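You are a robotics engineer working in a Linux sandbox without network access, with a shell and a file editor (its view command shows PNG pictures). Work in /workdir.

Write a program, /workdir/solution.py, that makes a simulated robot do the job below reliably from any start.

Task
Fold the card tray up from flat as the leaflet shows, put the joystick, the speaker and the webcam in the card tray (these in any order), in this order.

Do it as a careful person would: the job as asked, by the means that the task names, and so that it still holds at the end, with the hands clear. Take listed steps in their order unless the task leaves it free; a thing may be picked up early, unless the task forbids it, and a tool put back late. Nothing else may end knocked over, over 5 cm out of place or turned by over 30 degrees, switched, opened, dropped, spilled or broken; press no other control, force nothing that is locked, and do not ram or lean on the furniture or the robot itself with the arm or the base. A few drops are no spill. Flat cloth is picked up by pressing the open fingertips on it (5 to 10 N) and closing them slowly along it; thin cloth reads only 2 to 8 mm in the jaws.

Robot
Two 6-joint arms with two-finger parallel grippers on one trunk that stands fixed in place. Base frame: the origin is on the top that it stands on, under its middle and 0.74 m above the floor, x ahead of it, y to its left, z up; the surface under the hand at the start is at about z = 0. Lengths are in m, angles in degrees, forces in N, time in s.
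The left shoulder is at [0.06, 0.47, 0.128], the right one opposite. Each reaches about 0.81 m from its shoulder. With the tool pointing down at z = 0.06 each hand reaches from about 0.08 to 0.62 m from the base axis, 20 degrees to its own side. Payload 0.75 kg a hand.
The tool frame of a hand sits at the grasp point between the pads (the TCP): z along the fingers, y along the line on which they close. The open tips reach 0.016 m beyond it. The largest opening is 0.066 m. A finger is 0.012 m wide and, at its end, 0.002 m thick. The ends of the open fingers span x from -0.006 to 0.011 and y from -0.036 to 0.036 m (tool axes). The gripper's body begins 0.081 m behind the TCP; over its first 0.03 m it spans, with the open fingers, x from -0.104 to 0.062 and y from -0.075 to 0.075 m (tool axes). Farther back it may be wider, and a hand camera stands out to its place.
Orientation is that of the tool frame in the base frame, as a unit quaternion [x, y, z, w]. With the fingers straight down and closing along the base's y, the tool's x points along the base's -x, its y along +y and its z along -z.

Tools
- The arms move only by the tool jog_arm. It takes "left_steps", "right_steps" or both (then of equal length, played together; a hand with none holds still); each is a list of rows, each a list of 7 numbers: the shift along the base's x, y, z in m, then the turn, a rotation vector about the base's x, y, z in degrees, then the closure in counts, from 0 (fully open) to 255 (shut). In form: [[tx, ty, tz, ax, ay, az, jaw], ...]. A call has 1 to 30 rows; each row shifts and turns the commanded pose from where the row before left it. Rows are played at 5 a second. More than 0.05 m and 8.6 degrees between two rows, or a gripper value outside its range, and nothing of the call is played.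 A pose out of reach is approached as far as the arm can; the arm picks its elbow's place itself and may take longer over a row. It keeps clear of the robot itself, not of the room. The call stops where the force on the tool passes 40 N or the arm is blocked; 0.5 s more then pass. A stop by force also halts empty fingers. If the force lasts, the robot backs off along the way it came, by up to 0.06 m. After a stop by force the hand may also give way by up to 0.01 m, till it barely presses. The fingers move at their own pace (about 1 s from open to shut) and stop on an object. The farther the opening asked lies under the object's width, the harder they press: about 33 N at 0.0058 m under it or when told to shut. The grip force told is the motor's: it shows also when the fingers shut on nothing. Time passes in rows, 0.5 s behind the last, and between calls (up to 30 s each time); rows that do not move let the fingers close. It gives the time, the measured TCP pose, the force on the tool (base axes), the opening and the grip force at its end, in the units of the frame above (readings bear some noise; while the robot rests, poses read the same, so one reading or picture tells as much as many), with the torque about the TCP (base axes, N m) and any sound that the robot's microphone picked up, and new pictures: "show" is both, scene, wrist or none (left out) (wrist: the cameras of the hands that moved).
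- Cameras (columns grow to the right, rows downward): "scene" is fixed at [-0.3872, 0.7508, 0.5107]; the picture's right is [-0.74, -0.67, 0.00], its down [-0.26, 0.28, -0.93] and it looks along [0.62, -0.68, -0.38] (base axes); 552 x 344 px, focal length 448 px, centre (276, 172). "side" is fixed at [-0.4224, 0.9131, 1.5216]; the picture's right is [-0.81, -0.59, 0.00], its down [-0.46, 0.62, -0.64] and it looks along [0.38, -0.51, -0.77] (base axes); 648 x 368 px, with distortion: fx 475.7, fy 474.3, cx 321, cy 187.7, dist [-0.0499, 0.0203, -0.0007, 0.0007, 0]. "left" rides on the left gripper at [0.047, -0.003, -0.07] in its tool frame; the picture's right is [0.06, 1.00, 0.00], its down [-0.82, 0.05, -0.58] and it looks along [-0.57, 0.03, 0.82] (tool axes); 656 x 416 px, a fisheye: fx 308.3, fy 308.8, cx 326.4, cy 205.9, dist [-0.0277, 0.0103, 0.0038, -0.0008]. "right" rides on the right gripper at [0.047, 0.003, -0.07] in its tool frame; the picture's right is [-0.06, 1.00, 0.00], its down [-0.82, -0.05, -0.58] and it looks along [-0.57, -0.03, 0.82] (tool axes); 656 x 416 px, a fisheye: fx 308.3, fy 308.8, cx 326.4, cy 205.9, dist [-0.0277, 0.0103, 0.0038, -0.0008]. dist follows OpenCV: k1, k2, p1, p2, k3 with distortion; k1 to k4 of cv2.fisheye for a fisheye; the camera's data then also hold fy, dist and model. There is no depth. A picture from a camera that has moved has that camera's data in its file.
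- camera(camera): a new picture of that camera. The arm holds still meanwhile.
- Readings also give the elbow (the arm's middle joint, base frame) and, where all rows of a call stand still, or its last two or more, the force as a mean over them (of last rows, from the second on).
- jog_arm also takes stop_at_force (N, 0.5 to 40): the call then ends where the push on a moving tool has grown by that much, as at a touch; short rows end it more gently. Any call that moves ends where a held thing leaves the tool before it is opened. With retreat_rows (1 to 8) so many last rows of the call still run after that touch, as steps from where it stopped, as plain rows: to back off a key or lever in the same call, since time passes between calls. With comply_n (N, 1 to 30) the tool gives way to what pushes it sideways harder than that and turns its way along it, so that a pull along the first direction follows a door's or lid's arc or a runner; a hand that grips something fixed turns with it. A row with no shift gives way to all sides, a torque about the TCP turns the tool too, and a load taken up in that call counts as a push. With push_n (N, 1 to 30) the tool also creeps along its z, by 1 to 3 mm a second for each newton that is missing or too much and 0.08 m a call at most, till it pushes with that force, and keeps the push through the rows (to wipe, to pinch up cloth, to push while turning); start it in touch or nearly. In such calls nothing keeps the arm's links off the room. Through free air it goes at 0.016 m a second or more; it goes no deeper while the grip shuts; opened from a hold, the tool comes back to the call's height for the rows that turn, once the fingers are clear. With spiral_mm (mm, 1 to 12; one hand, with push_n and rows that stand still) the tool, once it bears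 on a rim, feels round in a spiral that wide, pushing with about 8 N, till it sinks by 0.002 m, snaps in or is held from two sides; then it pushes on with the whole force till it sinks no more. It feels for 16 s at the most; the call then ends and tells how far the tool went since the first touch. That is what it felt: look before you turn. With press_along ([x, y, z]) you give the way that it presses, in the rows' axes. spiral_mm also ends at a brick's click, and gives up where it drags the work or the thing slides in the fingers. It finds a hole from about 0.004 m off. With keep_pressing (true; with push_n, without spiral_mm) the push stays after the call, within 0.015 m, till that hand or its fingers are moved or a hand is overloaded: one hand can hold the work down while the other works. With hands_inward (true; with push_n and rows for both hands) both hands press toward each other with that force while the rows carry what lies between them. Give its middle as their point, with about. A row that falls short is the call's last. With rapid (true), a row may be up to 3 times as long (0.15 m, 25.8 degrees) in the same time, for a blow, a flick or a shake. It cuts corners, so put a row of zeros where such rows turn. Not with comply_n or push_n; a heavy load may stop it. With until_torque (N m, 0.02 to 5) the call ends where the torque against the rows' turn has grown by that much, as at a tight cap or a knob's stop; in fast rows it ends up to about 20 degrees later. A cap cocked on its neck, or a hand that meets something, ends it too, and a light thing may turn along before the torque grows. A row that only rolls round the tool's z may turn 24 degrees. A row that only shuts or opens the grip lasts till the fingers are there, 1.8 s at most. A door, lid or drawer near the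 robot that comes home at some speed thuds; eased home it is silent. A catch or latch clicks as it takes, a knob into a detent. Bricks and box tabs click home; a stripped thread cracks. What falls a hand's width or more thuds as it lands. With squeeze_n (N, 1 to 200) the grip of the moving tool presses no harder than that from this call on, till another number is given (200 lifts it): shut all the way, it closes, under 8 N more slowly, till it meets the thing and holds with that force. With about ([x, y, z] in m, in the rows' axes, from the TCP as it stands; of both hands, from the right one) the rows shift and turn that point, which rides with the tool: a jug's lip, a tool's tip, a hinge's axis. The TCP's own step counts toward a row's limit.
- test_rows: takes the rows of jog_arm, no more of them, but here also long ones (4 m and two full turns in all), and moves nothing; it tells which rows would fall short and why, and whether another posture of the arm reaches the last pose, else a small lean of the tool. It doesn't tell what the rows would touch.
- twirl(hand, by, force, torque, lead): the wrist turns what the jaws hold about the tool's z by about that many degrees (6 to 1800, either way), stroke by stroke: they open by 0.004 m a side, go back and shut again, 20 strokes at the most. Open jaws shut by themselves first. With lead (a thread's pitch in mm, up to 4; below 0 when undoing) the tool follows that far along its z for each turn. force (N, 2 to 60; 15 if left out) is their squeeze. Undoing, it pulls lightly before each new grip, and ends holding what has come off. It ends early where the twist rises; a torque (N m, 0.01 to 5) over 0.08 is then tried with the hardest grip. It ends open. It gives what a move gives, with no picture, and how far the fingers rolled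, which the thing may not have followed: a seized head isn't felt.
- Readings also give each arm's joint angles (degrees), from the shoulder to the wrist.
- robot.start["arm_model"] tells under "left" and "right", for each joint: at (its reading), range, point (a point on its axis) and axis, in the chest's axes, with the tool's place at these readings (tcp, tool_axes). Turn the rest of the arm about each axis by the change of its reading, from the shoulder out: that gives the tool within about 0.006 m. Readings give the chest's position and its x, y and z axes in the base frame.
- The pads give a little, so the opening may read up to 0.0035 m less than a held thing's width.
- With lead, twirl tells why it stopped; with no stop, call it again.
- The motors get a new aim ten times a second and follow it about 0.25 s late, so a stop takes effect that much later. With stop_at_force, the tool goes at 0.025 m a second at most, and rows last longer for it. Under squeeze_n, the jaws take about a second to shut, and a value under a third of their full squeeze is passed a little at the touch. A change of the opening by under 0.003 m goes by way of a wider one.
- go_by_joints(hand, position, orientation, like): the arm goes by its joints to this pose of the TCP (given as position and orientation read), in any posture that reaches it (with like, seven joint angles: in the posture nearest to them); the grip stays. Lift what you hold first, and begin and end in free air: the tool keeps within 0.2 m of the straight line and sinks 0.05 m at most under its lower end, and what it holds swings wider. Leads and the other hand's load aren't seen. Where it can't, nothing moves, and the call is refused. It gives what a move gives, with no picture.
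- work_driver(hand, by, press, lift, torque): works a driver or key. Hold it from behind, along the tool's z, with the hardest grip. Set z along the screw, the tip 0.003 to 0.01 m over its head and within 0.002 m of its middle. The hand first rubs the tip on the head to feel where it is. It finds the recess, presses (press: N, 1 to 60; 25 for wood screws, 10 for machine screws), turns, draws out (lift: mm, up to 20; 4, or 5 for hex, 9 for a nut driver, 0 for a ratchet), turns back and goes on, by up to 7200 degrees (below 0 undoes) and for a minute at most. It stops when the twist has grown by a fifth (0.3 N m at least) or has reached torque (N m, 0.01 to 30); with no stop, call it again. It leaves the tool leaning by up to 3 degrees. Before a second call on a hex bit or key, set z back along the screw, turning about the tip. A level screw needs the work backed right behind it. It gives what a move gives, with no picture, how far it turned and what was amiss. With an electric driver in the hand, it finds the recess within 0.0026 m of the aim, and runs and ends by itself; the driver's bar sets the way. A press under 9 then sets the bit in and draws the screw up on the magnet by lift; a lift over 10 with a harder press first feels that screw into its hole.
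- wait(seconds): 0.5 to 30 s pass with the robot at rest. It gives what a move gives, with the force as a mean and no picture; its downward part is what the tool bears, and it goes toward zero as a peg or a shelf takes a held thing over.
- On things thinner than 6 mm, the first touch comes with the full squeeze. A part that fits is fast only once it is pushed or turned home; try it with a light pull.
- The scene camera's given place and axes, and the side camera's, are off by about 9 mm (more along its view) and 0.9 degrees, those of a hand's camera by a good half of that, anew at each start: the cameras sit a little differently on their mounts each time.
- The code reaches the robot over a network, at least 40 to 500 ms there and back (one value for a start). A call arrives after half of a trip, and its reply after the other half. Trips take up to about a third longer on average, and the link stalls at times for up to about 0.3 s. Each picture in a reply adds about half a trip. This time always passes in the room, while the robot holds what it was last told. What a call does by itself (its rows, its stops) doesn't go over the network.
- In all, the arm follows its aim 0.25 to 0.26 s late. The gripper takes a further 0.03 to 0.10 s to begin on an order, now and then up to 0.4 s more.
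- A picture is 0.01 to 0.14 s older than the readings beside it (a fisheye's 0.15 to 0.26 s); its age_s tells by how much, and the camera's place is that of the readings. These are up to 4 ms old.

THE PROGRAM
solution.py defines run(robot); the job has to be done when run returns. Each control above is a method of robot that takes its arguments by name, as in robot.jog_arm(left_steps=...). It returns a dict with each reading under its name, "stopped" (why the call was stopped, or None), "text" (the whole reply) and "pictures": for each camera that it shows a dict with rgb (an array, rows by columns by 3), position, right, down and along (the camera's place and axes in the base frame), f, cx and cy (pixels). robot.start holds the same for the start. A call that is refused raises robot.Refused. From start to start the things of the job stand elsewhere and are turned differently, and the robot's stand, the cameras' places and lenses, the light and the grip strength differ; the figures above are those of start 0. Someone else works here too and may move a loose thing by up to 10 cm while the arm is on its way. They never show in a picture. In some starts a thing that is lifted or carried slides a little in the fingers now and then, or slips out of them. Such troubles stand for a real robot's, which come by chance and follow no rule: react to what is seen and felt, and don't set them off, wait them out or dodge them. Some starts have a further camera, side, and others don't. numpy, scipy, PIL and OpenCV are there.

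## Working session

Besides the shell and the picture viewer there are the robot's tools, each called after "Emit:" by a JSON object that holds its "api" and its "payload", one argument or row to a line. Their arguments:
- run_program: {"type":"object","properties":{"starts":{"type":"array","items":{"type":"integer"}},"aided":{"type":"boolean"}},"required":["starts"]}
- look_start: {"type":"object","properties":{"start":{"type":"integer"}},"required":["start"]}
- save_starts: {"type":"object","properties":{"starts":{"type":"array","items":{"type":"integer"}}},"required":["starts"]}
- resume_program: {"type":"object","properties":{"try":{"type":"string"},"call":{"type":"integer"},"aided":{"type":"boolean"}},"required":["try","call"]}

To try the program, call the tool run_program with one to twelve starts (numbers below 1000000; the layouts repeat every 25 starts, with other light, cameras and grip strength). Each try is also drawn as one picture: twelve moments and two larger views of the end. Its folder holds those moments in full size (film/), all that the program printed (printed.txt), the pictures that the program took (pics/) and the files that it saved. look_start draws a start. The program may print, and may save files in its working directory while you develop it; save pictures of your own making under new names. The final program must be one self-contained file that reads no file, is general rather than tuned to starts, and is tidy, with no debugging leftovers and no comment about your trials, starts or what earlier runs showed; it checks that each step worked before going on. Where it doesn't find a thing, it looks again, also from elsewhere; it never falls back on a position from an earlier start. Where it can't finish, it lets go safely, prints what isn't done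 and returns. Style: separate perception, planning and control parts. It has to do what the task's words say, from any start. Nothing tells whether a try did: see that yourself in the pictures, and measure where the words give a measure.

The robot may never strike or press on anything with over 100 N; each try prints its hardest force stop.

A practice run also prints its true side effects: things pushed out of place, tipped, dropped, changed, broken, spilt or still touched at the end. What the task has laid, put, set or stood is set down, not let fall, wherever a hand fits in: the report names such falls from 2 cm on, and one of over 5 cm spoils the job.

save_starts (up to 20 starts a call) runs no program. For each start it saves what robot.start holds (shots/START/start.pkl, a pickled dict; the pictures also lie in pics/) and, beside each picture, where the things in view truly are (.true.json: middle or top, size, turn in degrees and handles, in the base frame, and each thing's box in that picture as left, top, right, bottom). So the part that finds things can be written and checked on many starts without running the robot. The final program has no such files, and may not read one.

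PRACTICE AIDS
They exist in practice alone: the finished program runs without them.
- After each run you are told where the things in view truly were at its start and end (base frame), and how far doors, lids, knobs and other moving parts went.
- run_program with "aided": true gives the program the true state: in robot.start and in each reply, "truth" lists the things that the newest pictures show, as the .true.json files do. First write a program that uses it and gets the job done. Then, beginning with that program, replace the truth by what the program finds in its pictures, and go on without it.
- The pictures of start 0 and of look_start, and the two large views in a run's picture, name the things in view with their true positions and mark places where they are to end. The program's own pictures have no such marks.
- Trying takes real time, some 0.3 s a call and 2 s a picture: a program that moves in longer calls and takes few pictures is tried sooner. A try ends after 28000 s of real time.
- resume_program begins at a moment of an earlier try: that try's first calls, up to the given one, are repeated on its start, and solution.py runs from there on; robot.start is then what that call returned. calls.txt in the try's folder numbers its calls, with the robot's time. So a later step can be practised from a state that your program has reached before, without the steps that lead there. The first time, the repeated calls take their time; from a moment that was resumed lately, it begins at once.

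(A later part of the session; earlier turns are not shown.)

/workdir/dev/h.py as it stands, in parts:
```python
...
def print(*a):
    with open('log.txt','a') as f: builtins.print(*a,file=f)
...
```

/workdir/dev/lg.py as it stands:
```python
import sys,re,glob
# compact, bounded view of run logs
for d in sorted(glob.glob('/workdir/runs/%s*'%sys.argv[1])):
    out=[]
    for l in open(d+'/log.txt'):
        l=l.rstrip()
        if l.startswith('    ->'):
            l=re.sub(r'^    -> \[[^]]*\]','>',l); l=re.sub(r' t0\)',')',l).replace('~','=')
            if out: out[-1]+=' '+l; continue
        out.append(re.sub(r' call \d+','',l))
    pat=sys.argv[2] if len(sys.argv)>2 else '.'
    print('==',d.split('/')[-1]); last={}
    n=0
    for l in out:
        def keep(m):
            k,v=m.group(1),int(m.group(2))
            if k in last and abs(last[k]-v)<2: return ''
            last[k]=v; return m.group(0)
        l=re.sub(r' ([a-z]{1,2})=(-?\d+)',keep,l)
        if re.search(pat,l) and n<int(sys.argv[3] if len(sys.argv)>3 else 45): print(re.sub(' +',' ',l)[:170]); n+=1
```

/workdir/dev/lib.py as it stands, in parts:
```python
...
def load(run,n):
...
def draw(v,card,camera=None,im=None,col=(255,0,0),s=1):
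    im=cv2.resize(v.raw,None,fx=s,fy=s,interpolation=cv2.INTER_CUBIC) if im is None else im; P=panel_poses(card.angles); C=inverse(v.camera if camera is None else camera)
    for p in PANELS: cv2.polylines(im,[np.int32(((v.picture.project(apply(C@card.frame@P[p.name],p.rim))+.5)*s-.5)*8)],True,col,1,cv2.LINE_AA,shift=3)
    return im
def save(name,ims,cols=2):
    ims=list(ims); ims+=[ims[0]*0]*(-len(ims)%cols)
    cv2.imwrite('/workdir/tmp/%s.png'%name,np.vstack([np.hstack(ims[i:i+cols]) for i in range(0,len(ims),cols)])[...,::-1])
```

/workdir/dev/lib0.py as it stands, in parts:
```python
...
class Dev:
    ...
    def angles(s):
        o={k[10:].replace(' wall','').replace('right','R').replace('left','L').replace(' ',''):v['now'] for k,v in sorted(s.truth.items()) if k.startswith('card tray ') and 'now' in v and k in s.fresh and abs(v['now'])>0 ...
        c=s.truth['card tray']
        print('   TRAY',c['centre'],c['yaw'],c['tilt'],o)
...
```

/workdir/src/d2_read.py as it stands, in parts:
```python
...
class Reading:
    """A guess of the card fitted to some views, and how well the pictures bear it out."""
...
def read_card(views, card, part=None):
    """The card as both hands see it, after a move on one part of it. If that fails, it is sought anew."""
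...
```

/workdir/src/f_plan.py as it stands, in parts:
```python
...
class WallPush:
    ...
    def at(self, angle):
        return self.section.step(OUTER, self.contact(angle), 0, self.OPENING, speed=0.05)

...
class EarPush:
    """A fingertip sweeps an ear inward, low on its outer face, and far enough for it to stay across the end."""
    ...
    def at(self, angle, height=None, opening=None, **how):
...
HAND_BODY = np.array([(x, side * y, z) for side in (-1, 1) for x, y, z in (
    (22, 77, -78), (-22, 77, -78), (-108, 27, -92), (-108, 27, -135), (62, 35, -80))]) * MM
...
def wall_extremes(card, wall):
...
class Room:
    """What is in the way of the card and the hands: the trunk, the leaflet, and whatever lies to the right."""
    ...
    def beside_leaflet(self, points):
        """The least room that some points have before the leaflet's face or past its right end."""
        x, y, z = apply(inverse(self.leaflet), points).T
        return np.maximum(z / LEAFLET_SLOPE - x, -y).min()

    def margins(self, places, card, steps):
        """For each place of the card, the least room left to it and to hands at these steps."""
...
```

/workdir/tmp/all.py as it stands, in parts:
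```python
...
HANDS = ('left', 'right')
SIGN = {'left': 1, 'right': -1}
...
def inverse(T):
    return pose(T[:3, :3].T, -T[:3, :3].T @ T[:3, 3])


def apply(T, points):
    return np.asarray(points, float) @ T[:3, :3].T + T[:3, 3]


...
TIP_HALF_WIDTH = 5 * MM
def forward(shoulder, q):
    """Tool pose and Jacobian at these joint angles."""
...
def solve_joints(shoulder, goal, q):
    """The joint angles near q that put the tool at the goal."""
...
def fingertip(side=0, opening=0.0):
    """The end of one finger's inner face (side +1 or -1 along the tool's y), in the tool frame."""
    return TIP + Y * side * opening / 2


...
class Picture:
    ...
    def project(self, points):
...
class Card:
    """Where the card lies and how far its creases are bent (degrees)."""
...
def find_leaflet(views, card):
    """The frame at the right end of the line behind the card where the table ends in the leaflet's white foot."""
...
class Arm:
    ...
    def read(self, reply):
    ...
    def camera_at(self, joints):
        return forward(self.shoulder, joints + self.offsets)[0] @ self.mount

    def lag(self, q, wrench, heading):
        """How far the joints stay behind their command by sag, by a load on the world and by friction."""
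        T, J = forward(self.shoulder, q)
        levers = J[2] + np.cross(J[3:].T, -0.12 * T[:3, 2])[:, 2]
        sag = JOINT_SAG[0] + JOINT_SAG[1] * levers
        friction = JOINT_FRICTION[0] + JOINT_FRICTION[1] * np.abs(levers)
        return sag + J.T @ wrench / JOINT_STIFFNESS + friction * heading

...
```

Emit:
{"api": "run_program", "payload": {
  "starts": [1,23,3,7],
  "aided": true
}}

```text
start 1: the program ran to its end; ended at 824 s after 251 calls; force stops 0; side effects: none; picture: runs/045_start1/film.png
truly, at the start (base frame, m): card tray middle [0.155, 0.028, 0.001], turned -76.0 degrees; joystick middle [0.313, -0.294, 0.02], turned 64.0 degrees; card tray inside top [0.159, 0.029, 0.002], turned -76.0 degrees; speaker middle [0.255, -0.266, 0.014], turned 64.0 degrees; webcam middle [0.194, -0.236, 0.018], turned 64.0 degrees; purple plug middle [0.536, 0.501, 0.007], turned 90.0 degrees; purple plug middle [0.536, 0.559, 0.007], turned 90.0 degrees; yellow plug middle [0.538, 0.617, 0.007], turned 90.0 degrees; kit parts tray middle [0.259, -0.268, 0.006], turned 64.0 degrees; yellow plug middle [0.538, 0.675, 0.007], turned 90.0 degrees; purple lead middle [0.648, 0.53, 0.003]; white plug middle [0.536, 0.733, 0.007], turned 90.0 degrees; yellow lead middle [0.648, 0.646, 0.003]; wiring chart middle [0.286, 0.82, 0.133], turned 90.0 degrees; folding leaflet middle [0.41, 0.097, 0.133], turned -93.0 degrees; card tray left back ear middle [0.211, 0.168, 0.001], turned to 0.0 degrees (shut 90.0, open 0.0)
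truly, at the end (base frame, m): card tray middle [0.156, 0.021, 0.001], turned -89.0 degrees; joystick middle [0.156, 0.073, 0.018], turned 92.0 degrees; card tray inside top [0.16, 0.021, 0.002], turned -89.0 degrees; speaker middle [0.155, -0.033, 0.012], turned 64.0 degrees; webcam middle [0.156, 0.018, 0.016], turned 93.0 degrees; card tray left wall top middle [0.155, 0.115, 0.048], turned to 89.8 degrees (shut 90.0, open 0.0); card tray left outer wall middle [0.155, 0.117, 0.025], turned to 89.4 degrees (shut 90.0, open 0.0); card tray left inner wall middle [0.155, 0.112, 0.025], turned to 89.3 degrees (shut 90.0, open 0.0); card tray left back ear middle [0.193, 0.115, 0.024], turned to 89.6 degrees (shut 90.0, open 0.0); card tray left front ear middle [0.118, 0.114, 0.023], turned to 89.6 degrees (shut 90.0, open 0.0); card tray right wall top middle [0.157, -0.073, 0.048], turned to 90.4 degrees (shut 90.0, open 0.0); kit parts tray middle [0.259, -0.268, 0.006], turned 64.0 degrees; card tray right outer wall middle [0.157, -0.075, 0.025], turned to 89.4 degrees (shut 90.0, open 0.0); card tray right inner wall middle [0.157, -0.07, 0.025], turned to 88.8 degrees (shut 90.0, open 0.0); card tray right back ear middle [0.195, -0.072, 0.024], turned to 89.6 degrees (shut 90.0, open 0.0); card tray right front ear middle [0.12, -0.073, 0.023], turned to 89.6 degrees (shut 90.0, open 0.0)
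truly, parts that move: card tray left back ear turns from 90 (shut) to 0 (open) degrees: 0 at the start, -17.4 to 142.5 on the way, 89.6 at the end; card tray left inner wall turns from 90 (shut) to 0 (open) degrees: 0 at the start, 0 to 107.1 on the way, 89.3 at the end; card tray left wall top turns from 90 (shut) to 0 (open) degrees: 0 at the start, -1.3 to 91 on the way, 89.8 at the end; card tray left outer wall turns from 90 (shut) to 0 (open) degrees: 0 at the start, -0.2 to 90.4 on the way, 89.4 at the end; card tray right inner wall turns from 90 (shut) to 0 (open) degrees: 0 at the start, 0 to 106.8 on the way, 88.8 at the end; card tray right wall top turns from 90 (shut) to 0 (open) degrees: 0 at the start, -0.1 to 100.4 on the way, 90.4 at the end; card tray right front ear turns from 90 (shut) to 0 (open) degrees: 0 at the start, -44.9 to 146.1 on the way, 89.6 at the end; card tray right outer wall turns from 90 (shut) to 0 (open) degrees: 0 at the start, -0.2 to 90 on the way, 89.4 at the end

start 23: the program ran to its end; ended at 684 s after 246 calls; force stops 2, the hardest at 50 N; side effects: none; picture: runs/045_start23/film.png
truly, at the start (base frame, m): card tray middle [0.138, 0.02, 0.001], turned -93.0 degrees; joystick middle [0.285, -0.293, 0.02], turned 121.0 degrees; card tray inside top [0.142, 0.019, 0.002], turned -93.0 degrees; speaker middle [0.23, -0.326, 0.014], turned 121.0 degrees; webcam middle [0.172, -0.361, 0.018], turned 121.0 degrees; kit parts tray middle [0.234, -0.324, 0.006], turned 121.0 degrees; purple plug middle [0.536, 0.451, 0.007], turned 90.0 degrees; purple plug middle [0.536, 0.509, 0.007], turned 90.0 degrees; yellow plug middle [0.538, 0.567, 0.007], turned 90.0 degrees; wiring chart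 middle [0.286, 0.77, 0.133], turned 90.0 degrees; white plug middle [0.536, 0.683, 0.007], turned 90.0 degrees; purple lead middle [0.648, 0.48, 0.003]; yellow lead middle [0.648, 0.596, 0.003]; card tray right back ear middle [0.219, -0.107, 0.001], turned to 0.0 degrees (shut 90.0, open 0.0); white plug middle [0.536, 0.741, 0.007], turned 90.0 degrees; card tray right inner wall middle [0.129, -0.151, 0.001], turned to 0.0 degrees (shut 90.0, open 0.0)
truly, at the end (base frame, m): card tray middle [0.133, 0.026, 0.001], turned -90.0 degrees; joystick middle [0.133, 0.072, 0.018], turned 90.0 degrees; card tray inside top [0.137, 0.026, 0.002], turned -90.0 degrees; speaker middle [0.132, -0.03, 0.012], turned 123.0 degrees; webcam middle [0.133, 0.02, 0.016], turned 179.0 degrees; card tray left wall top middle [0.133, 0.119, 0.048], turned to 88.9 degrees (shut 90.0, open 0.0); card tray left outer wall middle [0.133, 0.122, 0.025], turned to 89.4 degrees (shut 90.0, open 0.0); card tray left back ear middle [0.17, 0.119, 0.024], turned to 89.6 degrees (shut 90.0, open 0.0); card tray left inner wall middle [0.133, 0.117, 0.025], turned to 90.2 degrees (shut 90.0, open 0.0); card tray left front ear middle [0.095, 0.119, 0.024], turned to 89.6 degrees (shut 90.0, open 0.0); kit parts tray middle [0.232, -0.324, 0.006], turned 121.0 degrees; card tray right wall top middle [0.132, -0.068, 0.048], turned to 91.0 degrees (shut 90.0, open 0.0); card tray right outer wall middle [0.132, -0.07, 0.025], turned to 89.4 degrees (shut 90.0, open 0.0); card tray right back ear middle [0.17, -0.068, 0.024], turned to 89.6 degrees (shut 90.0, open 0.0); card tray right inner wall middle [0.132, -0.065, 0.025], turned to 88.2 degrees (shut 90.0, open 0.0); card tray right front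 ear middle [0.095, -0.068, 0.024], turned to 89.6 degrees (shut 90.0, open 0.0)
truly, parts that move: card tray right back ear turns from 90 (shut) to 0 (open) degrees: 0 at the start, -21.6 to 146.6 on the way, 89.6 at the end; card tray right inner wall turns from 90 (shut) to 0 (open) degrees: 0 at the start, -0.1 to 105.9 on the way, 88.2 at the end; card tray left inner wall turns from 90 (shut) to 0 (open) degrees: 0 at the start, 0 to 106 on the way, 90.2 at the end; card tray left wall top turns from 90 (shut) to 0 (open) degrees: 0 at the start, -1.2 to 93.7 on the way, 88.9 at the end; card tray left outer wall turns from 90 (shut) to 0 (open) degrees: 0 at the start, -0.2 to 90.5 on the way, 89.4 at the end; card tray right wall top turns from 90 (shut) to 0 (open) degrees: 0 at the start, -0.1 to 96.9 on the way, 91 at the end; card tray left back ear turns from 90 (shut) to 0 (open) degrees: 0 at the start, -21.6 to 144.6 on the way, 89.6 at the end; card tray left front ear turns from 90 (shut) to 0 (open) degrees: 0 at the start, -53.7 to 145.2 on the way, 89.6 at the end

start 3: the program ran to its end; ended at 699 s after 249 calls; force stops 1, the hardest at 40 N; side effects: none; picture: runs/045_start3/film.png
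truly, at the start (base frame, m): card tray middle [0.13, 0.1, 0.001], turned -90.0 degrees; joystick middle [0.032, -0.176, 0.02], turned -177.0 degrees; card tray inside top [0.134, 0.1, 0.002], turned -90.0 degrees; speaker middle [0.035, -0.24, 0.014], turned -177.0 degrees; webcam middle [0.038, -0.308, 0.018], turned -177.0 degrees; purple plug middle [0.536, 0.501, 0.007], turned 90.0 degrees; purple plug middle [0.536, 0.559, 0.007], turned 90.0 degrees; purple lead middle [0.648, 0.53, 0.003]; card tray left back ear middle [0.218, 0.222, 0.001], turned to 0.0 degrees (shut 90.0, open 0.0); yellow lead middle [0.648, 0.646, 0.003]; wiring chart middle [0.286, 0.82, 0.133], turned 90.0 degrees; card tray left inner wall middle [0.13, 0.271, 0.001], turned to 0.0 degrees (shut 90.0, open 0.0); card tray left wall top middle [0.13, 0.245, 0.001], turned to 0.0 degrees (shut 90.0, open 0.0); white plug middle [0.536, 0.791, 0.007], turned 90.0 degrees
truly, at the end (base frame, m): card tray middle [0.15, 0.022, 0.001], turned -90.0 degrees; joystick middle [0.148, 0.073, 0.018], turned 176.0 degrees; card tray inside top [0.154, 0.022, 0.002], turned -90.0 degrees; speaker middle [0.148, 0.023, 0.012], turned -177.0 degrees; webcam middle [0.151, -0.03, 0.016], turned -178.0 degrees; card tray left wall top middle [0.15, 0.116, 0.048], turned to 91.0 degrees (shut 90.0, open 0.0); card tray left outer wall middle [0.15, 0.118, 0.025], turned to 89.4 degrees (shut 90.0, open 0.0); card tray left inner wall middle [0.15, 0.113, 0.025], turned to 88.1 degrees (shut 90.0, open 0.0); card tray left back ear middle [0.187, 0.116, 0.023], turned to 89.6 degrees (shut 90.0, open 0.0); card tray left front ear middle [0.112, 0.116, 0.024], turned to 89.6 degrees (shut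 90.0, open 0.0); card tray right wall top middle [0.15, -0.072, 0.048], turned to 88.2 degrees (shut 90.0, open 0.0); kit parts tray middle [0.035, -0.236, 0.006], turned -177.0 degrees; card tray right outer wall middle [0.15, -0.074, 0.025], turned to 89.4 degrees (shut 90.0, open 0.0); card tray right inner wall middle [0.15, -0.069, 0.025], turned to 90.9 degrees (shut 90.0, open 0.0); card tray right back ear middle [0.187, -0.071, 0.023], turned to 89.6 degrees (shut 90.0, open 0.0); card tray right front ear middle [0.112, -0.071, 0.024], turned to 89.6 degrees (shut 90.0, open 0.0)
truly, parts that move: card tray left back ear turns from 90 (shut) to 0 (open) degrees: 0 at the start, -16.9 to 148.4 on the way, 89.6 at the end; card tray left inner wall turns from 90 (shut) to 0 (open) degrees: 0 at the start, 0 to 106.2 on the way, 88.1 at the end; card tray left wall top turns from 90 (shut) to 0 (open) degrees: 0 at the start, 0 to 92.3 on the way, 91 at the end; card tray left outer wall turns from 90 (shut) to 0 (open) degrees: 0 at the start, -0.2 to 90.5 on the way, 89.4 at the end; card tray left front ear turns from 90 (shut) to 0 (open) degrees: 0 at the start, -50.8 to 147.4 on the way, 89.6 at the end; card tray back wall turns from 90 (shut) to 0 (open) degrees: 0 at the start, 0 to 145.2 on the way, 89.5 at the end; card tray right inner wall turns from 90 (shut) to 0 (open) degrees: 0 at the start, 0 to 106.5 on the way, 90.9 at the end; card tray front wall turns from 90 (shut) to 0 (open) degrees: 0 at the start, 0 to 155 on the way, 88.2 at the end

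start 7: the program ran to its end; ended at 224 s after 104 calls; force stops 0; side effects: none; picture: runs/045_start7/film.png
truly, at the start (base frame, m): card tray middle [0.152, 0.112, 0.001], turned -99.0 degrees; joystick middle [0.112, -0.312, 0.02], turned -34.0 degrees; card tray inside top [0.156, 0.112, 0.002], turned -99.0 degrees; speaker middle [0.147, -0.259, 0.014], turned -34.0 degrees; webcam middle [0.185, -0.202, 0.018], turned -34.0 degrees; folding leaflet middle [0.402, 0.08, 0.133], turned -80.0 degrees; card tray right back ear middle [0.221, -0.022, 0.001], turned to 0.0 degrees (shut 90.0, open 0.0); card tray back wall middle [0.241, 0.099, 0.001], turned to 0.0 degrees (shut 90.0, open 0.0); card tray right outer wall middle [0.134, -0.006, 0.001], turned to 0.0 degrees (shut 90.0, open 0.0); card tray right wall top middle [0.13, -0.031, 0.001], turned to 0.0 degrees (shut 90.0, open 0.0); card tray right inner wall middle [0.127, -0.056, 0.001], turned to 0.0 degrees (shut 90.0, open 0.0); card tray left back ear middle [0.257, 0.22, 0.001], turned to 0.0 degrees (shut 90.0, open 0.0); card tray right front ear middle [0.047, 0.004, 0.001], turned to 0.0 degrees (shut 90.0, open 0.0); card tray left outer wall middle [0.17, 0.23, 0.001], turned to 0.0 degrees (shut 90.0, open 0.0); card tray front wall middle [0.064, 0.126, 0.001], turned to 0.0 degrees (shut 90.0, open 0.0); card tray left wall top middle [0.174, 0.256, 0.001], turned to 0.0 degrees (shut 90.0, open 0.0)
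truly, at the end (base frame, m): card tray middle [0.176, 0.143, 0.001], turned -93.0 degrees; joystick middle [0.112, -0.312, 0.02], turned -34.0 degrees; card tray inside top [0.18, 0.143, 0.002], turned -93.0 degrees; speaker middle [0.147, -0.259, 0.014], turned -34.0 degrees; webcam middle [0.185, -0.202, 0.018], turned -34.0 degrees; kit parts tray middle [0.145, -0.262, 0.006], turned -34.0 degrees; card tray left outer wall middle [0.183, 0.262, 0.001], turned to 0.1 degrees (shut 90.0, open 0.0); card tray left back ear middle [0.252, 0.261, 0.023], turned to -3.2 degrees (shut 90.0, open 0.0); card tray left wall top middle [0.184, 0.288, 0.001], turned to -0.0 degrees (shut 90.0, open 0.0); card tray left front ear middle [0.095, 0.271, 0.001], turned to 0.0 degrees (shut 90.0, open 0.0); card tray left inner wall middle [0.186, 0.314, 0.001], turned to -0.0 degrees (shut 90.0, open 0.0); card tray back wall middle [0.244, 0.139, 0.025], turned to 85.2 degrees (shut 90.0, open 0.0); card tray front wall middle [0.086, 0.149, 0.001], turned to 0.6 degrees (shut 90.0, open 0.0); card tray right inner wall middle [0.165, -0.027, 0.001], turned to -0.0 degrees (shut 90.0, open 0.0); card tray right outer wall middle [0.168, 0.024, 0.001], turned to 0.2 degrees (shut 90.0, open 0.0); card tray right back ear middle [0.238, 0.017, 0.023], turned to -3.2 degrees (shut 90.0, open 0.0)
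truly, parts that move: card tray right back ear turns from 90 (shut) to 0 (open) degrees: 0 at the start, -16.7 to 0.2 on the way, -3.2 at the end; card tray back wall turns from 90 (shut) to 0 (open) degrees: 0 at the start, 0 to 145.2 on the way, 85.2 at the end; card tray right outer wall turns from 90 (shut) to 0 (open) degrees: 0 at the start, 0 to 0.3 on the way, 0.2 at the end; card tray right wall top turns from 90 (shut) to 0 (open) degrees: 0 at the start, 0 to 0 on the way, 0 at the end; card tray right inner wall turns from 90 (shut) to 0 (open) degrees: 0 at the start, 0 to 0 on the way, -0 at the end; card tray left back ear turns from 90 (shut) to 0 (open) degrees: 0 at the start, -16.7 to 0 on the way, -3.2 at the end; card tray right front ear turns from 90 (shut) to 0 (open) degrees: 0 at the start, 0 to 0.2 on the way, 0.2 at the end; card tray left outer wall turns from 90 (shut) to 0 (open) degrees: 0 at the start, 0 to 0.2 on the way, 0.1 at the end
```

```bash
cd /workdir; python3 dev/lg.py 045 . 70 | cut -c1-160
```

```text
== 045_start1
misfit 0.27 10 > (155 28 1 y14)
32 slide [160. 70. 0.] v13 > (156 63 1 y9)
42 slide [160. 70. 0.] v15 > (157 70 1 y8)
53 slide [160. 70. 0.] v17 > (158 70 1 y8)
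63 raise_wall back 0 v19 > (158 70 1 y5) b=12
98 fold_wall back 0 v23 > (158 71 1 y5) b=86 lb=-4 rb=-4
129 slide [225. 70. -2.] v26 > (223 70 1 y-1)
147 raise_wall front 0 v28 > (223 70 1 y0) f=19
182 fold_wall front 0 v32 > (223 69 1 y-1) f=91 lf=-22 rf=-22
213 raise_flap right 0 v35 > (225 71 1 y-1) ri=20
241 raise_flap left 0 v38 > (225 71 1 y-1) li=20
269 slide [220. 70. 0.] v41 > (218 71 1 y1)
287 fold_ears left 0 v43
 >> stopped in row 10 (left hand): the held thing left the tool; the commanded pose is now the
fold_ears left: the card is not where it was > (234 67 1 y-9) lf=-8 li=16
326 slide [215. 80. 0.] v47 > (210 81 1 y1)
343 fold_ears left 1 v49 > (210 80 1 y1) f=83 b=80 lf=86 lb=83
389 slide [190. 110. 4.] v53 > (185 108 1 y5) b=86
404 fold_ears right 0 v55 > (185 109 1 y5) b=79 rf=86 rb=86
450 stand_flap right 0 v59 > (185 110 1 y5) ro=42 ri=22
480 crease_flap right 0 v62 > (184 112 1 y5) ro=40 rt=43 ri=14
510 tuck_flap right 0 v65
 >> heard: click, click > (182 111 1 y6) f=90 b=86 rf=90 rb=90 ro=89 rt=90 ri=89
573 slide [195. 110. 0.] v69 > (190 110 1 y1) b=89
591 stand_flap left 0 v71 > (190 109 1 y1) lb=86 lo=44 li=21
619 crease_flap left 0 v74 > (191 103 1 y1) lb=84 lo=34 lt=44 li=15
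650 tuck_flap left 0 v77
 >> heard: click, click > (192 103 1 y1) lf=90 lb=90 lo=89 lt=90 li=89
folded 696 {'right', 'left'}
696 slide [160. 20. 0.] v81 > (156 21 1 y1)
722 move_part jo[ 318. -296.]0.81 sp[ 260. -268.]0.85 we[ 199. -238.]0.81 to [158. 71.] v85
 grip yaw -30 tilt 0 joystick [ 318. -296.] > jo(156 73 18 y92) sp(255 -266 14 y64) we(194 -236 18 y64)
758 move_part sp[ 260. -268.]0.86 we[ 198. -238.]0.80 to [159. -33.] v89
 grip yaw 0 tilt 0 speaker [ 260. -268.] > jo(156 73 18 y92) sp(155 -32 12 y64) we(194 -236 18 y64)
790 move_part we[ 198. -237.]0.80 to [159. 17.] v93
 grip yaw -30 tilt 0 webcam [ 198. -237.] > jo(156 73 18 y92) sp(155 -33 12 y64) we(156 18 16 y93)
packed 820
== 045_start23
misfit 0.35 10 > (138 20 1 y-3)
26 slide [135. 70. -2.] v13 > (130 65 1 y-1)
35 raise_wall back 0 v15 > (131 65 1 y-3) b=16
62 fold_wall back 0 v19 > (130 66 1 y-3) b=86 lb=-8 rb=-8
89 slide [200. 150. -4.] v22 > (196 154 1 y-3)
103 raise_wall front 0 v24 > (196 152 1 y-3) f=19
129 fold_wall front 0 v28 > (196 151 1 y-4) f=92 lf=-28 rf=-28
156 slide [180. 120. 0.] v31 > (176 124 1 y0)
170 raise_flap right 0 v33 > (175 125 1 y1) ri=18
193 raise_flap left 0 v36 > (175 125 1 y1) li=18
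216 slide [175. 100. 0.] v39 > (172 101 1 y1)
230 fold_ears left 0 v41
 >> stopped in row 19 (right hand): the force on the tool passed its limit at 40 N (the readin
fold_ears left: stopped in row 19 (right hand): the force on the tool passed its limit at 40 N (the readings are from after the stop); the commanded pose is now
251 fold_ears left 1 v44 > (180 97 1 y-3) f=86 b=81 lf=85 lb=84
292 slide [115. 40. 12.] v48 > (111 41 1 y13) f=90 b=87
305 fold_ears right 0 v50 > (111 42 1 y13) b=80 rf=86 rb=86
346 slide [130. 40. 0.] v54 > (126 41 1 y1) b=87
358 stand_flap right 0 v56 > (126 42 1 y1) ro=43 ri=20
383 crease_flap right 0 v59 > (125 46 1 y1) ro=35 rt=46 ri=14 !rt39 !ri22
408 tuck_flap right 0 v62
 >> heard: click, click > (124 46 1 y0) rf=90 rb=90 ro=89 rt=91 ri=88
462 stand_flap left 0 v66
 >> stopped in row 9 (left hand): the force on the tool passed its limit at 50 N (the readings
stand_flap left: stopped in row 9 (left hand): the force on the tool passed its limit at 50 N (the readings are from after the stop); the commanded pose is now 
486 slide [140. 30. 0.] v69 > (136 31 1 y0)
498 stand_flap left 1 v71 > (135 30 1 y0) lb=86 lo=43
523 crease_flap left 0 v74 > (135 26 1 y0) lb=84 lo=34 lt=42 li=15
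549 tuck_flap left 0 v77
 >> heard: click, click > (132 26 1 y0) b=89 lf=90 lb=90 lo=89 lt=89 li=90
folded 588 {'left', 'right'}
599 move_part jo[ 285. -295.]0.87 sp[ 230. -328.]0.86 we[ 170. -363.]0.81 to [137. 75.] v84
 grip yaw 30 tilt 0 joystick [ 285. -295.] > jo(133 72 18 y90) sp(230 -327 14 y121) we(171 -362 18 y121)
629 move_part sp[ 229. -329.]0.85 we[ 169. -364.]0.81 to [135. -29.] v89
 grip yaw 0 tilt 0 speaker [ 229. -329.] > jo(133 72 18 y90) sp(132 -30 12 y123) we(171 -362 18 y121)
657 move_part we[ 168. -363.]0.80 to [136. 17.] v94
 grip yaw -60 tilt -15 webcam [ 168. -363.] > jo(133 72 18 y90) sp(132 -30 12 y123) we(133 20 16 y179)
packed 680
== 045_start3
misfit 0.33 9 > (130 100 1 y0)
26 raise_wall back 0 v13 > (127 100 1 y-1) b=16
58 fold_wall back 0 v17 > (127 100 1 y-1) b=86 lb=-4 rb=-4
90 slide [200. 160. -10.] v20 > (202 162 1 y-10)
109 raise_wall front 0 v22 > (201 162 1 y-10) f=20
136 fold_wall front 0 v26 > (201 160 1 y-10) f=91 lf=-26 rf=-26
164 slide [160. 120. 0.] v29 > (162 122 1 y0)
178 raise_flap right 0 v31 > (163 124 1 y-1) ri=16
202 raise_flap left 0 v34 > (164 125 1 y-1) li=19
224 slide [160. 100. -2.] v37 > (162 102 1 y-2)
239 fold_ears left 0 v39
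 >> stopped in row 14 (right hand): the force on the tool passed its limit at 40 N (the readin
fold_ears left: stopped in row 14 (right hand): the force on the tool passed its limit at 40 N (the readings are from after the stop); the commanded pose is now
255 fold_ears left 1 v42 > (161 101 1 y-2) f=87 b=80 lf=86 lb=86
296 slide [210. 180. -14.] v46 > (211 180 1 y-14) b=86
311 slide [215. 180. -14.] v48 > (216 181 1 y-14)
324 fold_ears right 0 v50 > (215 181 1 y-14) f=85 b=79 rf=85 rb=84
364 slide [150. 140. 0.] v54 > (151 144 1 y0) b=86
380 stand_flap right 0 v56 > (151 145 1 y0) b=84 ro=44 ri=18
406 crease_flap right 0 v59 > (153 148 1 y-1) ro=36 rt=46 ri=11 !rt38 !ri21
432 tuck_flap right 0 v62
 >> heard: click, click > (153 142 1 y-1) f=88 b=86 rf=90 rb=90 ro=89 rt=89 ri=91
486 slide [180. 100. -2.] v66 > (181 98 1 y-2) b=90 lf=84
501 stand_flap left 0 v68 > (181 96 1 y-2) lf=86 lo=42 li=21
526 crease_flap left 0 v71 > (182 91 1 y-2) lo=36 lt=46 li=14 !li23
555 tuck_flap left 0 v74
 >> heard: click, click > (182 88 1 y-2) lf=90 lb=90 lo=89 lt=91 li=88
folded 593 {'left', 'right'}
593 slide [150. 20. 0.] v78 > (151 23 1 y0)
620 move_part sp[ 37. -241.]0.78 we[ 39. -310.]0.75 jo[ 33. -176.]0.82 to [152. 72.] v84
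 grip yaw 0 tilt 0 joystick [ 33. -176.] > jo(148 74 18 y176) sp(35 -240 14 y-177) we(38 -308 18 y-177)
649 move_part sp[ 35. -242.]0.83 we[ 37. -311.]0.84 to [151. 20.] v88
 grip yaw 0 tilt 0 speaker [ 35. -242.] > jo(148 73 18 y176) sp(148 23 12 y-177) we(38 -308 18 y-177)
674 move_part we[ 39. -310.]0.84 to [151. -33.] v92
 grip yaw 0 tilt 0 webcam [ 39. -310.] > jo(148 73 18 y176) sp(148 23 12 y-177) we(151 -30 16 y-178)
packed 695
== 045_start7
misfit 0.24 10 > (152 112 1 y-9)
26 slide [150. 110. 0.] v13 > (142 113 1 y-7)
40 raise_wall back 0 v15 > (138 112 1 y-8) b=14
72 fold_wall back 0 v19 > (138 113 1 y-8) b=85 lb=-3 rb=-3
104 slide [180. 150. -4.] v22 > (178 148 1 y-4)
120 raise_wall front 0 v24 > (177 148 1 y-4)
137 raise_wall front 1 v28
raise_wall front: right hand out of reach, approached as far as the arm can: row 4 (row 4: the arm would meet the robot's body; short by 0.008 m and 1.0 degrees
156 raise_wall front 2 v32
raise_wall front: right hand out of reach, approached as far as the arm can: row 4 (row 4: the arm would meet the robot's body; short by 0.004 m and 1.0 degrees
176 raise_wall front 3 v36
raise_wall front: right hand out of reach, approached as far as the arm can: row 4 (row 4: the arm would meet the robot's body; short by 0.009 m and 1.0 degrees
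195 raise_wall front 4 v40
raise_wall front: right hand out of reach, approached as far as the arm can: row 4 (row 4: the arm would meet the robot's body; short by 0.007 m and 1.0 degrees
Not done (could not raise the wall (front)); the tray is not folded and packed.
```

```bash
cd /workdir && echo A; awk '$2>=280 && $2<=312' runs/045_start1/moves.txt | cut -c1-150; echo B; awk '$2>=228 && $2<=262' runs/045_start23/moves.txt | cut -c1-150;  echo B3; awk '$2>=237 && $2<=266' runs/045_start3/moves.txt | cut -c1-150; echo C; awk '$2>=460 && $2<=488' runs/045_start23/moves.txt | cut -c1-110; echo D;  awk '$2>=118 && $2<=160' runs/045_start7/moves.txt | cut -c1-150; head -c 600 runs/045_start7/calls.txt; ls runs/045_start7 | grep -v pkl
```

```text
A
89 284 l 1 e [ 2. -1.  1.] F [ 1. -1.  0.] w29.9 g0 (218 71 1 y1 t0) f=91 b=86 lf~-22 lb=-4 rf=-21 rb=-4 li~20 ri=20
91 291 l 1 e [0. 0. 2.] F [ 4. -6.  1.] w30.4 g0 (218 71 1 y1 t0) f=91 b~86 lf=-22 lb=-4 rf=-21 rb=-4 li=20 ri=20
92 295 r 4 e [-2. -0.  0.] F [ 2.  2. 19.] w50.4 g0 (218 71 1 y1 t0) f=91 b=86 lf=-22 lb~-4 rf=-21 rb=-4 li=20 ri=20
93 302 l 21 e [ 1.  6. -4.] F [-3. 11.  1.] w4.4 g3 (234 64 1 y-8 t0) f=100 b=86 lf=-12 lb~-4 rf=-21 rb=-4 li=15 ri=20
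95 310 l 9 e [  0.  -7. -39.] F [ 1. -0.  4.] w5.1 g4 (236 67 1 y-9 t0) f=100 b=86 lf=-5 lb~-4 rf=-21 rb=-4 li=16 ri=20
96 312 l 1 e [-0.  3. -2.] F [-6.  4. -1.] w30.1 g0 (236 67 1 y-9 t0) f=91 b=86 lf=-8 lb=3 rf=-21 rb=-4 li=16 ri~20
B
89 233 l 1 e [-0.  0. -1.] F [3. 0. 3.] w29.9 g0 (172 101 1 y1 t0) f=92 b~86 lf=-28 lb=-8 rf=-28 rb=-8 li=18 ri=18
90 237 r 4 e [ 0. -1.  1.] F [ 0.  1. 20.] w49.7 g0 (172 101 1 y1 t0) f=92 b=86 lf=-28 lb~-8 rf=-28 rb=-8 li=18 ri=18
99 255 l 1 e [ 1.  0. -2.] F [1. 2. 4.] w29.8 g0 (181 99 1 y-3 t0) f=92 b~86 lf=-10 lb=-8 rf=-28 rb=-8 li=16 ri=18
100 258 r 4 e [-0. -0.  1.] F [ 1.  3. 19.] w49.8 g1 (181 99 1 y-3 t0) f=92 b=86 lf=-10 lb~-8 rf=-28 rb=-8 li=16 ri=18
B3
87 242 l 1 e [-2. -1.  3.] F [ 1. -4.  2.] w29.8 g0 (162 102 1 y-2 t0) f=91 b~86 lf=-26 lb=-4 rf=-26 rb=-4 li=19 ri=16
96 259 l 1 e [-1.  0.  2.] F [ 0. -4.  2.] w30.0 g0 (162 102 1 y-2 t0) f=91 b~86 lf=-26 lb=-4 rf=-26 rb=-4 li=19 ri=16
97 263 r 4 e [-1.  1.  1.] F [ 2.  7. 21.] w49.8 g0 (162 102 1 y-2 t0) f=91 b=86 lf=-26 lb~-4 rf=-26 rb=-4 li=19 ri=16
C
160 460 r 3 e [-2.  0.  1.] F [ 1. -0. 26.] w50.1 g0 (125 47 1 y0 t0) f=89 b=86 lf=84 lb=83 rf=90 rb=90 li=16 
162 468 l 1 e [-0.  0.  1.] F [ 3. -4. -1.] w0.0 g18 (124 46 1 y0 t0) f~89 b=86 lf=84 lb=83 rf=90 rb=90 li=16 
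163 471 r 4 e [-2.  0.  1.] F [ 1.  7. 20.] w49.9 g0 (124 46 1 y0 t0) f=89 b=86 lf~84 lb=83 rf=90 rb=90 li=16 
D
45 128 r 2 e [-1.  1.  0.] F [ 2.  6. 21.] w66.0 g0 (178 148 1 y-4 t0) b~86 lb=-3 rb=-3
46 130 r 1 e [-3.  2.  0.] F [-2.  3. 18.] w62.6 g4 (176 148 1 y-4 t0) b~86 lb=-3 rb=-3
47 131 r 2 e [-1.  0.  0.] F [-2.  3.  5.] w55.1 g0 (177 148 1 y-4 t0) b~86 lb=-3 rb=-3
48 134 r 3 e [-0.  2.  1.] F [ 0.  0. -4.] w62.8 g0 (177 148 1 y-4 t0) b~86 lb=-3 rb=-3
1 3.6 s jog_arm
2 4.4 s go_by_joints
3 5.2 s go_by_joints
4 6.8 s jog_arm
5 10.2 s jog_arm
6 13.8 s jog_arm
7 17.1 s jog_arm
8 20.1 s jog_arm
9 26.2 s jog_arm
10 35.3 s jog_arm
11 36.9 s jog_arm
12 39.9 s jog_arm
13 47.6 s jog_arm
14 49.5 s jog_arm
15 50.5 s jog_arm
16 51.5 s jog_arm
17 52.9 s jog_arm
18 54.7 s jog_arm
19 55.9 s jog_arm
20 57.3 s jog_arm
21 59.1 s jog_arm
22 60.3 s jog_arm
23 62.5 s jog_arm
24 67.1 s jog_arm
25 69.3 s jog_arm
26 72.2 s jog_arm
27 80.0 s jog_arm
28 84.0 s jog_arm
29 89.3 s jog_arm
30 90.2 s jog_arm
31 91.2 s jog_arm
32 97.8 s wait
33 100.8 s jog_arm
34 104.5 s calls.txt
film
film.png
log.txt
moves.txt
pics
printed.txt
solution.py
```

```bash
cd /workdir && cat > tmp/t9.py <<'E'
exec(open('/workdir/dev/lib.py').read())
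ims=[]
for run,n in (('045_start1',45),('045_start23',41),('045_start3',39),('045_start1',46)):
    v=load(run,n)
    c=v.card; im=v.raw.copy()
    # read card from the previous pair
    k=max(m for m in range(11,n-1) if load(run,m).d['time']==load(run,m+1).d['time'] and load(run,m).camera[2,3]>.19); pr=[load(run,k),load(run,k+1)]
    card=read_card(pr,pr[0].card); card=Reading([v],card,(22,12,6,4,3),2).card
    print(run,n,v.d['time'],card.place*[1e3,1e3,57.3],card.angles[:6],c.angles[:6])
    im=draw(v,card)
    push=EarPush(card,'left','front')
    for a in np.linspace(push.start,60,9):
        st=push.at(a); 
        for side in (-1,1):
            p=v.picture.project(apply(inverse(v.camera)@st.pose,[fingertip(side,st.opening)-X*TIP_HALF_WIDTH,fingertip(side,st.opening)+X*TIP_HALF_WIDTH])); cv2.line(im,tuple(np.int32(p[0])),tuple(np.int32(p[1])),(0,0,255) if side>0 else (0,160,0),2)
    ims.append(im)
save('p1',ims)
E
python3 tmp/t9.py
```

```text
045_start1 45 325.6 [238.8  65.4  -8.9] [ 90.7  84.  -21.7  -2.9 -20.7  -4.2] [ 90.8  85.5  -7.5  -0.8 -21.3  -4.2]
045_start23 41 233.1 [177.   97.8   0.2] [ 91.1  85.9 -28.1  -8.7 -26.7  -8.2] [ 91.5  86.4 -27.7  -8.  -27.6  -8. ]
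045_start3 39 241.7 [161.1  98.   -1.6] [ 90.7  85.3 -25.8  -4.4 -24.4  -4. ] [ 91.1  85.5 -25.6  -3.9 -25.5  -3.8]
045_start1 46 325.6 [238.   66.8  -8.7] [ 90.2  85.  -21.3  -2.9 -21.7  -4.5] [ 90.8  85.5  -7.5  -0.8 -21.3  -4.2]
```

View /workdir/tmp/p1.png

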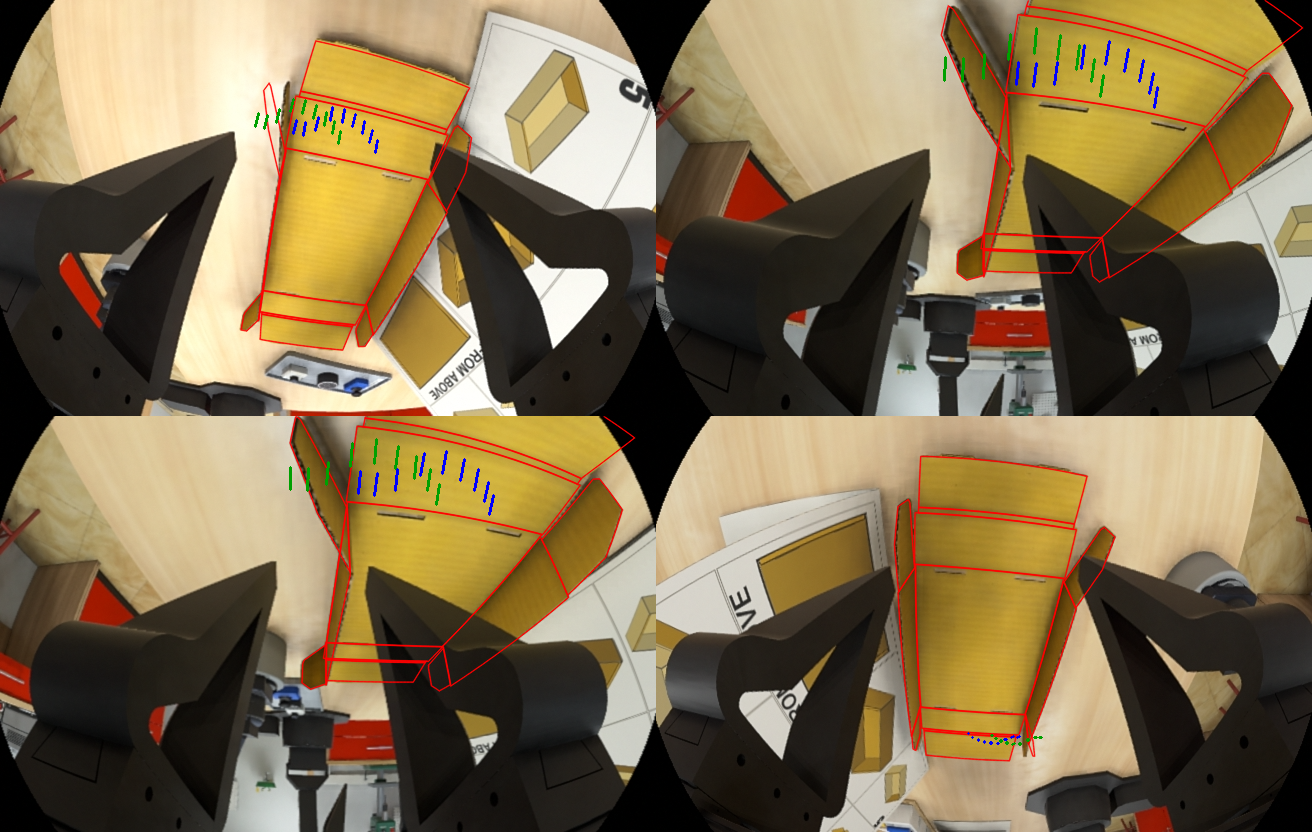

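```bash
cd /workdir && for r in 037 038 039 043 045; do for d in runs/${r}_*; do grep -A3 "fold_wall front 0" $d/log.txt | grep -- '->' | head -1 | grep -o 'f[=~][0-9]* b[=~][0-9]*\( lf[=~]-*[0-9]*\)\?' | tr '\n' '|'; done; echo; done; grep -A3 "stand_flap left 0" runs/045_start23/log.txt | cut -c1-260; cat > tmp/t10.py <<'E'
exec(open('/workdir/dev/lib.py').read())
run='045_start7'
st=pickle.load(open('/workdir/shots/7/start.pkl','rb')); arms={h:Arm(h,st) for h in HANDS}
for n in (26,27):
    v=load(run,n); arms[v.hand].offsets=v.d['offsets']; arms[v.hand].mount=v.d['mount']; print(v.hand,np.degrees(v.d['offsets']))
pr=[load(run,26),load(run,27)]; card=read_card(pr,pr[0].card); print(card.place*[1e3,1e3,57.3])
views=[load(run,n) for n in range(1,11)]
views=[replace(v,camera=arms[v.hand].camera_at(v.joints)) for v in views]
c0=Card(np.array([.152,.112,-.157])); leaf=find_leaflet(views,c0); print(leaf[:3,3],np.degrees(np.arctan2(leaf[1,0],leaf[0,0])))
room=Room({h:a.shoulder for h,a in arms.items()},leaf,c0)
for hand,step in wall_extremes(card,'front'):
    a=arms[hand]; q=solve_joints(a.shoulder,step.pose,np.radians([-SIGN[hand]*80,10,80,0,90,0])); Tr=forward(a.shoulder,q-a.offsets+a.lag(q,np.zeros(6),np.zeros(6)))[0]
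    o=[]
    for T in (step.pose,Tr):
        b=apply(T,HAND_BODY); t=apply(T,[fingertip(s,step.opening+.004) for s in(-1,1)]); k=np.linalg.norm(b[:,:2],axis=1).argmin()
        o+=[(b[k]*1e3).round(),'%.0f'%(np.linalg.norm(b[k,:2])*1e3),'tip %.0f'%(np.linalg.norm(t[:,:2],axis=1).min()*1e3)]
    print(hand,*o,'leaf %.0f'%(room.beside_leaflet(apply(step.pose,HAND_BODY))*1e3),'m %.0f'%(room.margins([card.place],card,[(hand,step)])[0]*1e3))
steps=wall_extremes(card,'front')
for y in (.13,.15,.17,.19,.21,.23):
    print(y,[(room.margins([(x,y,yaw) for yaw in np.radians(np.arange(-20,21,2))],card,steps).max()*1e3).round() for x in np.arange(.16,.21,.005)])
E
python3 tmp/t10.py
```

```text
f~90 b~87 lf=-17|f~89 b~85 lf=-13|f=89 b~85 lf=-15|f~88 b~84 lf=-12|
f~88 b~86 lf=-13|f=89 b~85 lf=-13|f=88 b~84 lf=-11|f~88 b~84 lf=-12|
f=89 b~85 lf=-13|f~91 b~87 lf=-23|f~90 b~86 lf=-20|f=88 b~84 lf=-13|
f~88 b~85 lf=-12|f~19 b~87|
f=91 b~86 lf=-22|f~92 b~86 lf=-28|f~91 b~85 lf=-26|
462 stand_flap left 0 call 161 v66
  >> stopped in row 9 (left hand): the force on the tool passed its limit at 50 N (the readings
stand_flap left: stopped in row 9 (left hand): the force on the tool passed its limit at 50 N (the readings are from after the stop); the commanded pose is now the measured one
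    -> [128.9  38.5  -0.5] (124 41 1 y0 t0) f~89 b=86 lf=84 lb=83 rf=90 rb=90 li=20 ro=89 rt=91 ri=88 
left [-0.5  0.6 -0.1  1.4 -1.1  0.6]
right [ 0.1  0.5 -0.7 -0.5  0.1  0.1]
[179.5 148.2  -3.8]
[ 0.3 -0.2  0. ] 9.0
left [ 57. 155. 156.] 165 tip 202 [ 62. 153. 164.] 165 tip 197 leaf 161 m 8
left [138. 149. 171.] 203 tip 235 [143. 149. 181.] 206 tip 232 leaf 92 m 13
right [109.  40.  62.] 116 tip 199 [111.  42.  77.] 119 tip 204 leaf 92 m 13
right [109.  40. 102.] 116 tip 199 [111.  41. 118.] 118 tip 203 leaf 119 m 13
right [109.  40. 142.] 116 tip 199 [110.  40. 158.] 117 tip 202 leaf 146 m 13
right [109.  40. 177.] 116 tip 199 [110.  39. 193.] 117 tip 201 leaf 170 m 13
right [50. 16. 91.] 53 tip 98 [ 50.  17. 106.] 53 tip 101 leaf 200 m 8
left [ 72. 189. 154.] 202 tip 238 [ 77. 187. 162.] 202 tip 233 leaf 139 m 13
left [ 89. 188. 160.] 207 tip 238 [ 93. 186. 167.] 208 tip 233 leaf 129 m 13
left [106. 186. 163.] 214 tip 238 [110. 185. 171.] 216 tip 233 leaf 118 m 13
left [123. 185. 165.] 222 tip 239 [128. 184. 173.] 224 tip 234 leaf 107 m 13
left [140. 184. 164.] 231 tip 240 [145. 184. 173.] 234 tip 235 leaf 97 m 13
left [157. 183. 162.] 241 tip 241 [162. 183. 170.] 244 tip 237 leaf 87 m 13
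0.13 [np.float64(-10.0), np.float64(-6.0), np.float64(-2.0), np.float64(-3.0), np.float64(1.0), np.float64(4.0), np.float64(1.0), np.float64(1.0), np.float64(3.0), np.float64(3.0)]
0.15 [np.float64(-1.0), np.float64(-2.0), np.float64(0.0), np.float64(4.0), np.float64(9.0), np.float64(7.0), np.float64(8.0), np.float64(5.0), np.float64(3.0), np.float64(3.0)]
0.17 [np.float64(-1.0), np.float64(-0.0), np.float64(0.0), np.float64(1.0), np.float64(-1.0), np.float64(1.0), np.float64(-1.0), np.float64(0.0), np.float64(1.0), np.float64(2.0)]
0.19 [np.float64(-15.0), np.float64(-13.0), np.float64(-11.0), np.float64(-9.0), np.float64(-8.0), np.float64(-6.0), np.float64(-4.0), np.float64(-3.0), np.float64(-3.0), np.float64(-3.0)]
0.21 [np.float64(-31.0), np.float64(-31.0), np.float64(-28.0), np.float64(-27.0), np.float64(-26.0), np.float64(-25.0), np.float64(-23.0), np.float64(-21.0), np.float64(-20.0), np.float64(-18.0)]
0.23 [np.float64(-48.0), np.float64(-47.0), np.float64(-44.0), np.float64(-43.0), np.float64(-41.0), np.float64(-40.0), np.float64(-37.0), np.float64(-37.0), np.float64(-33.0), np.float64(-34.0)]
```

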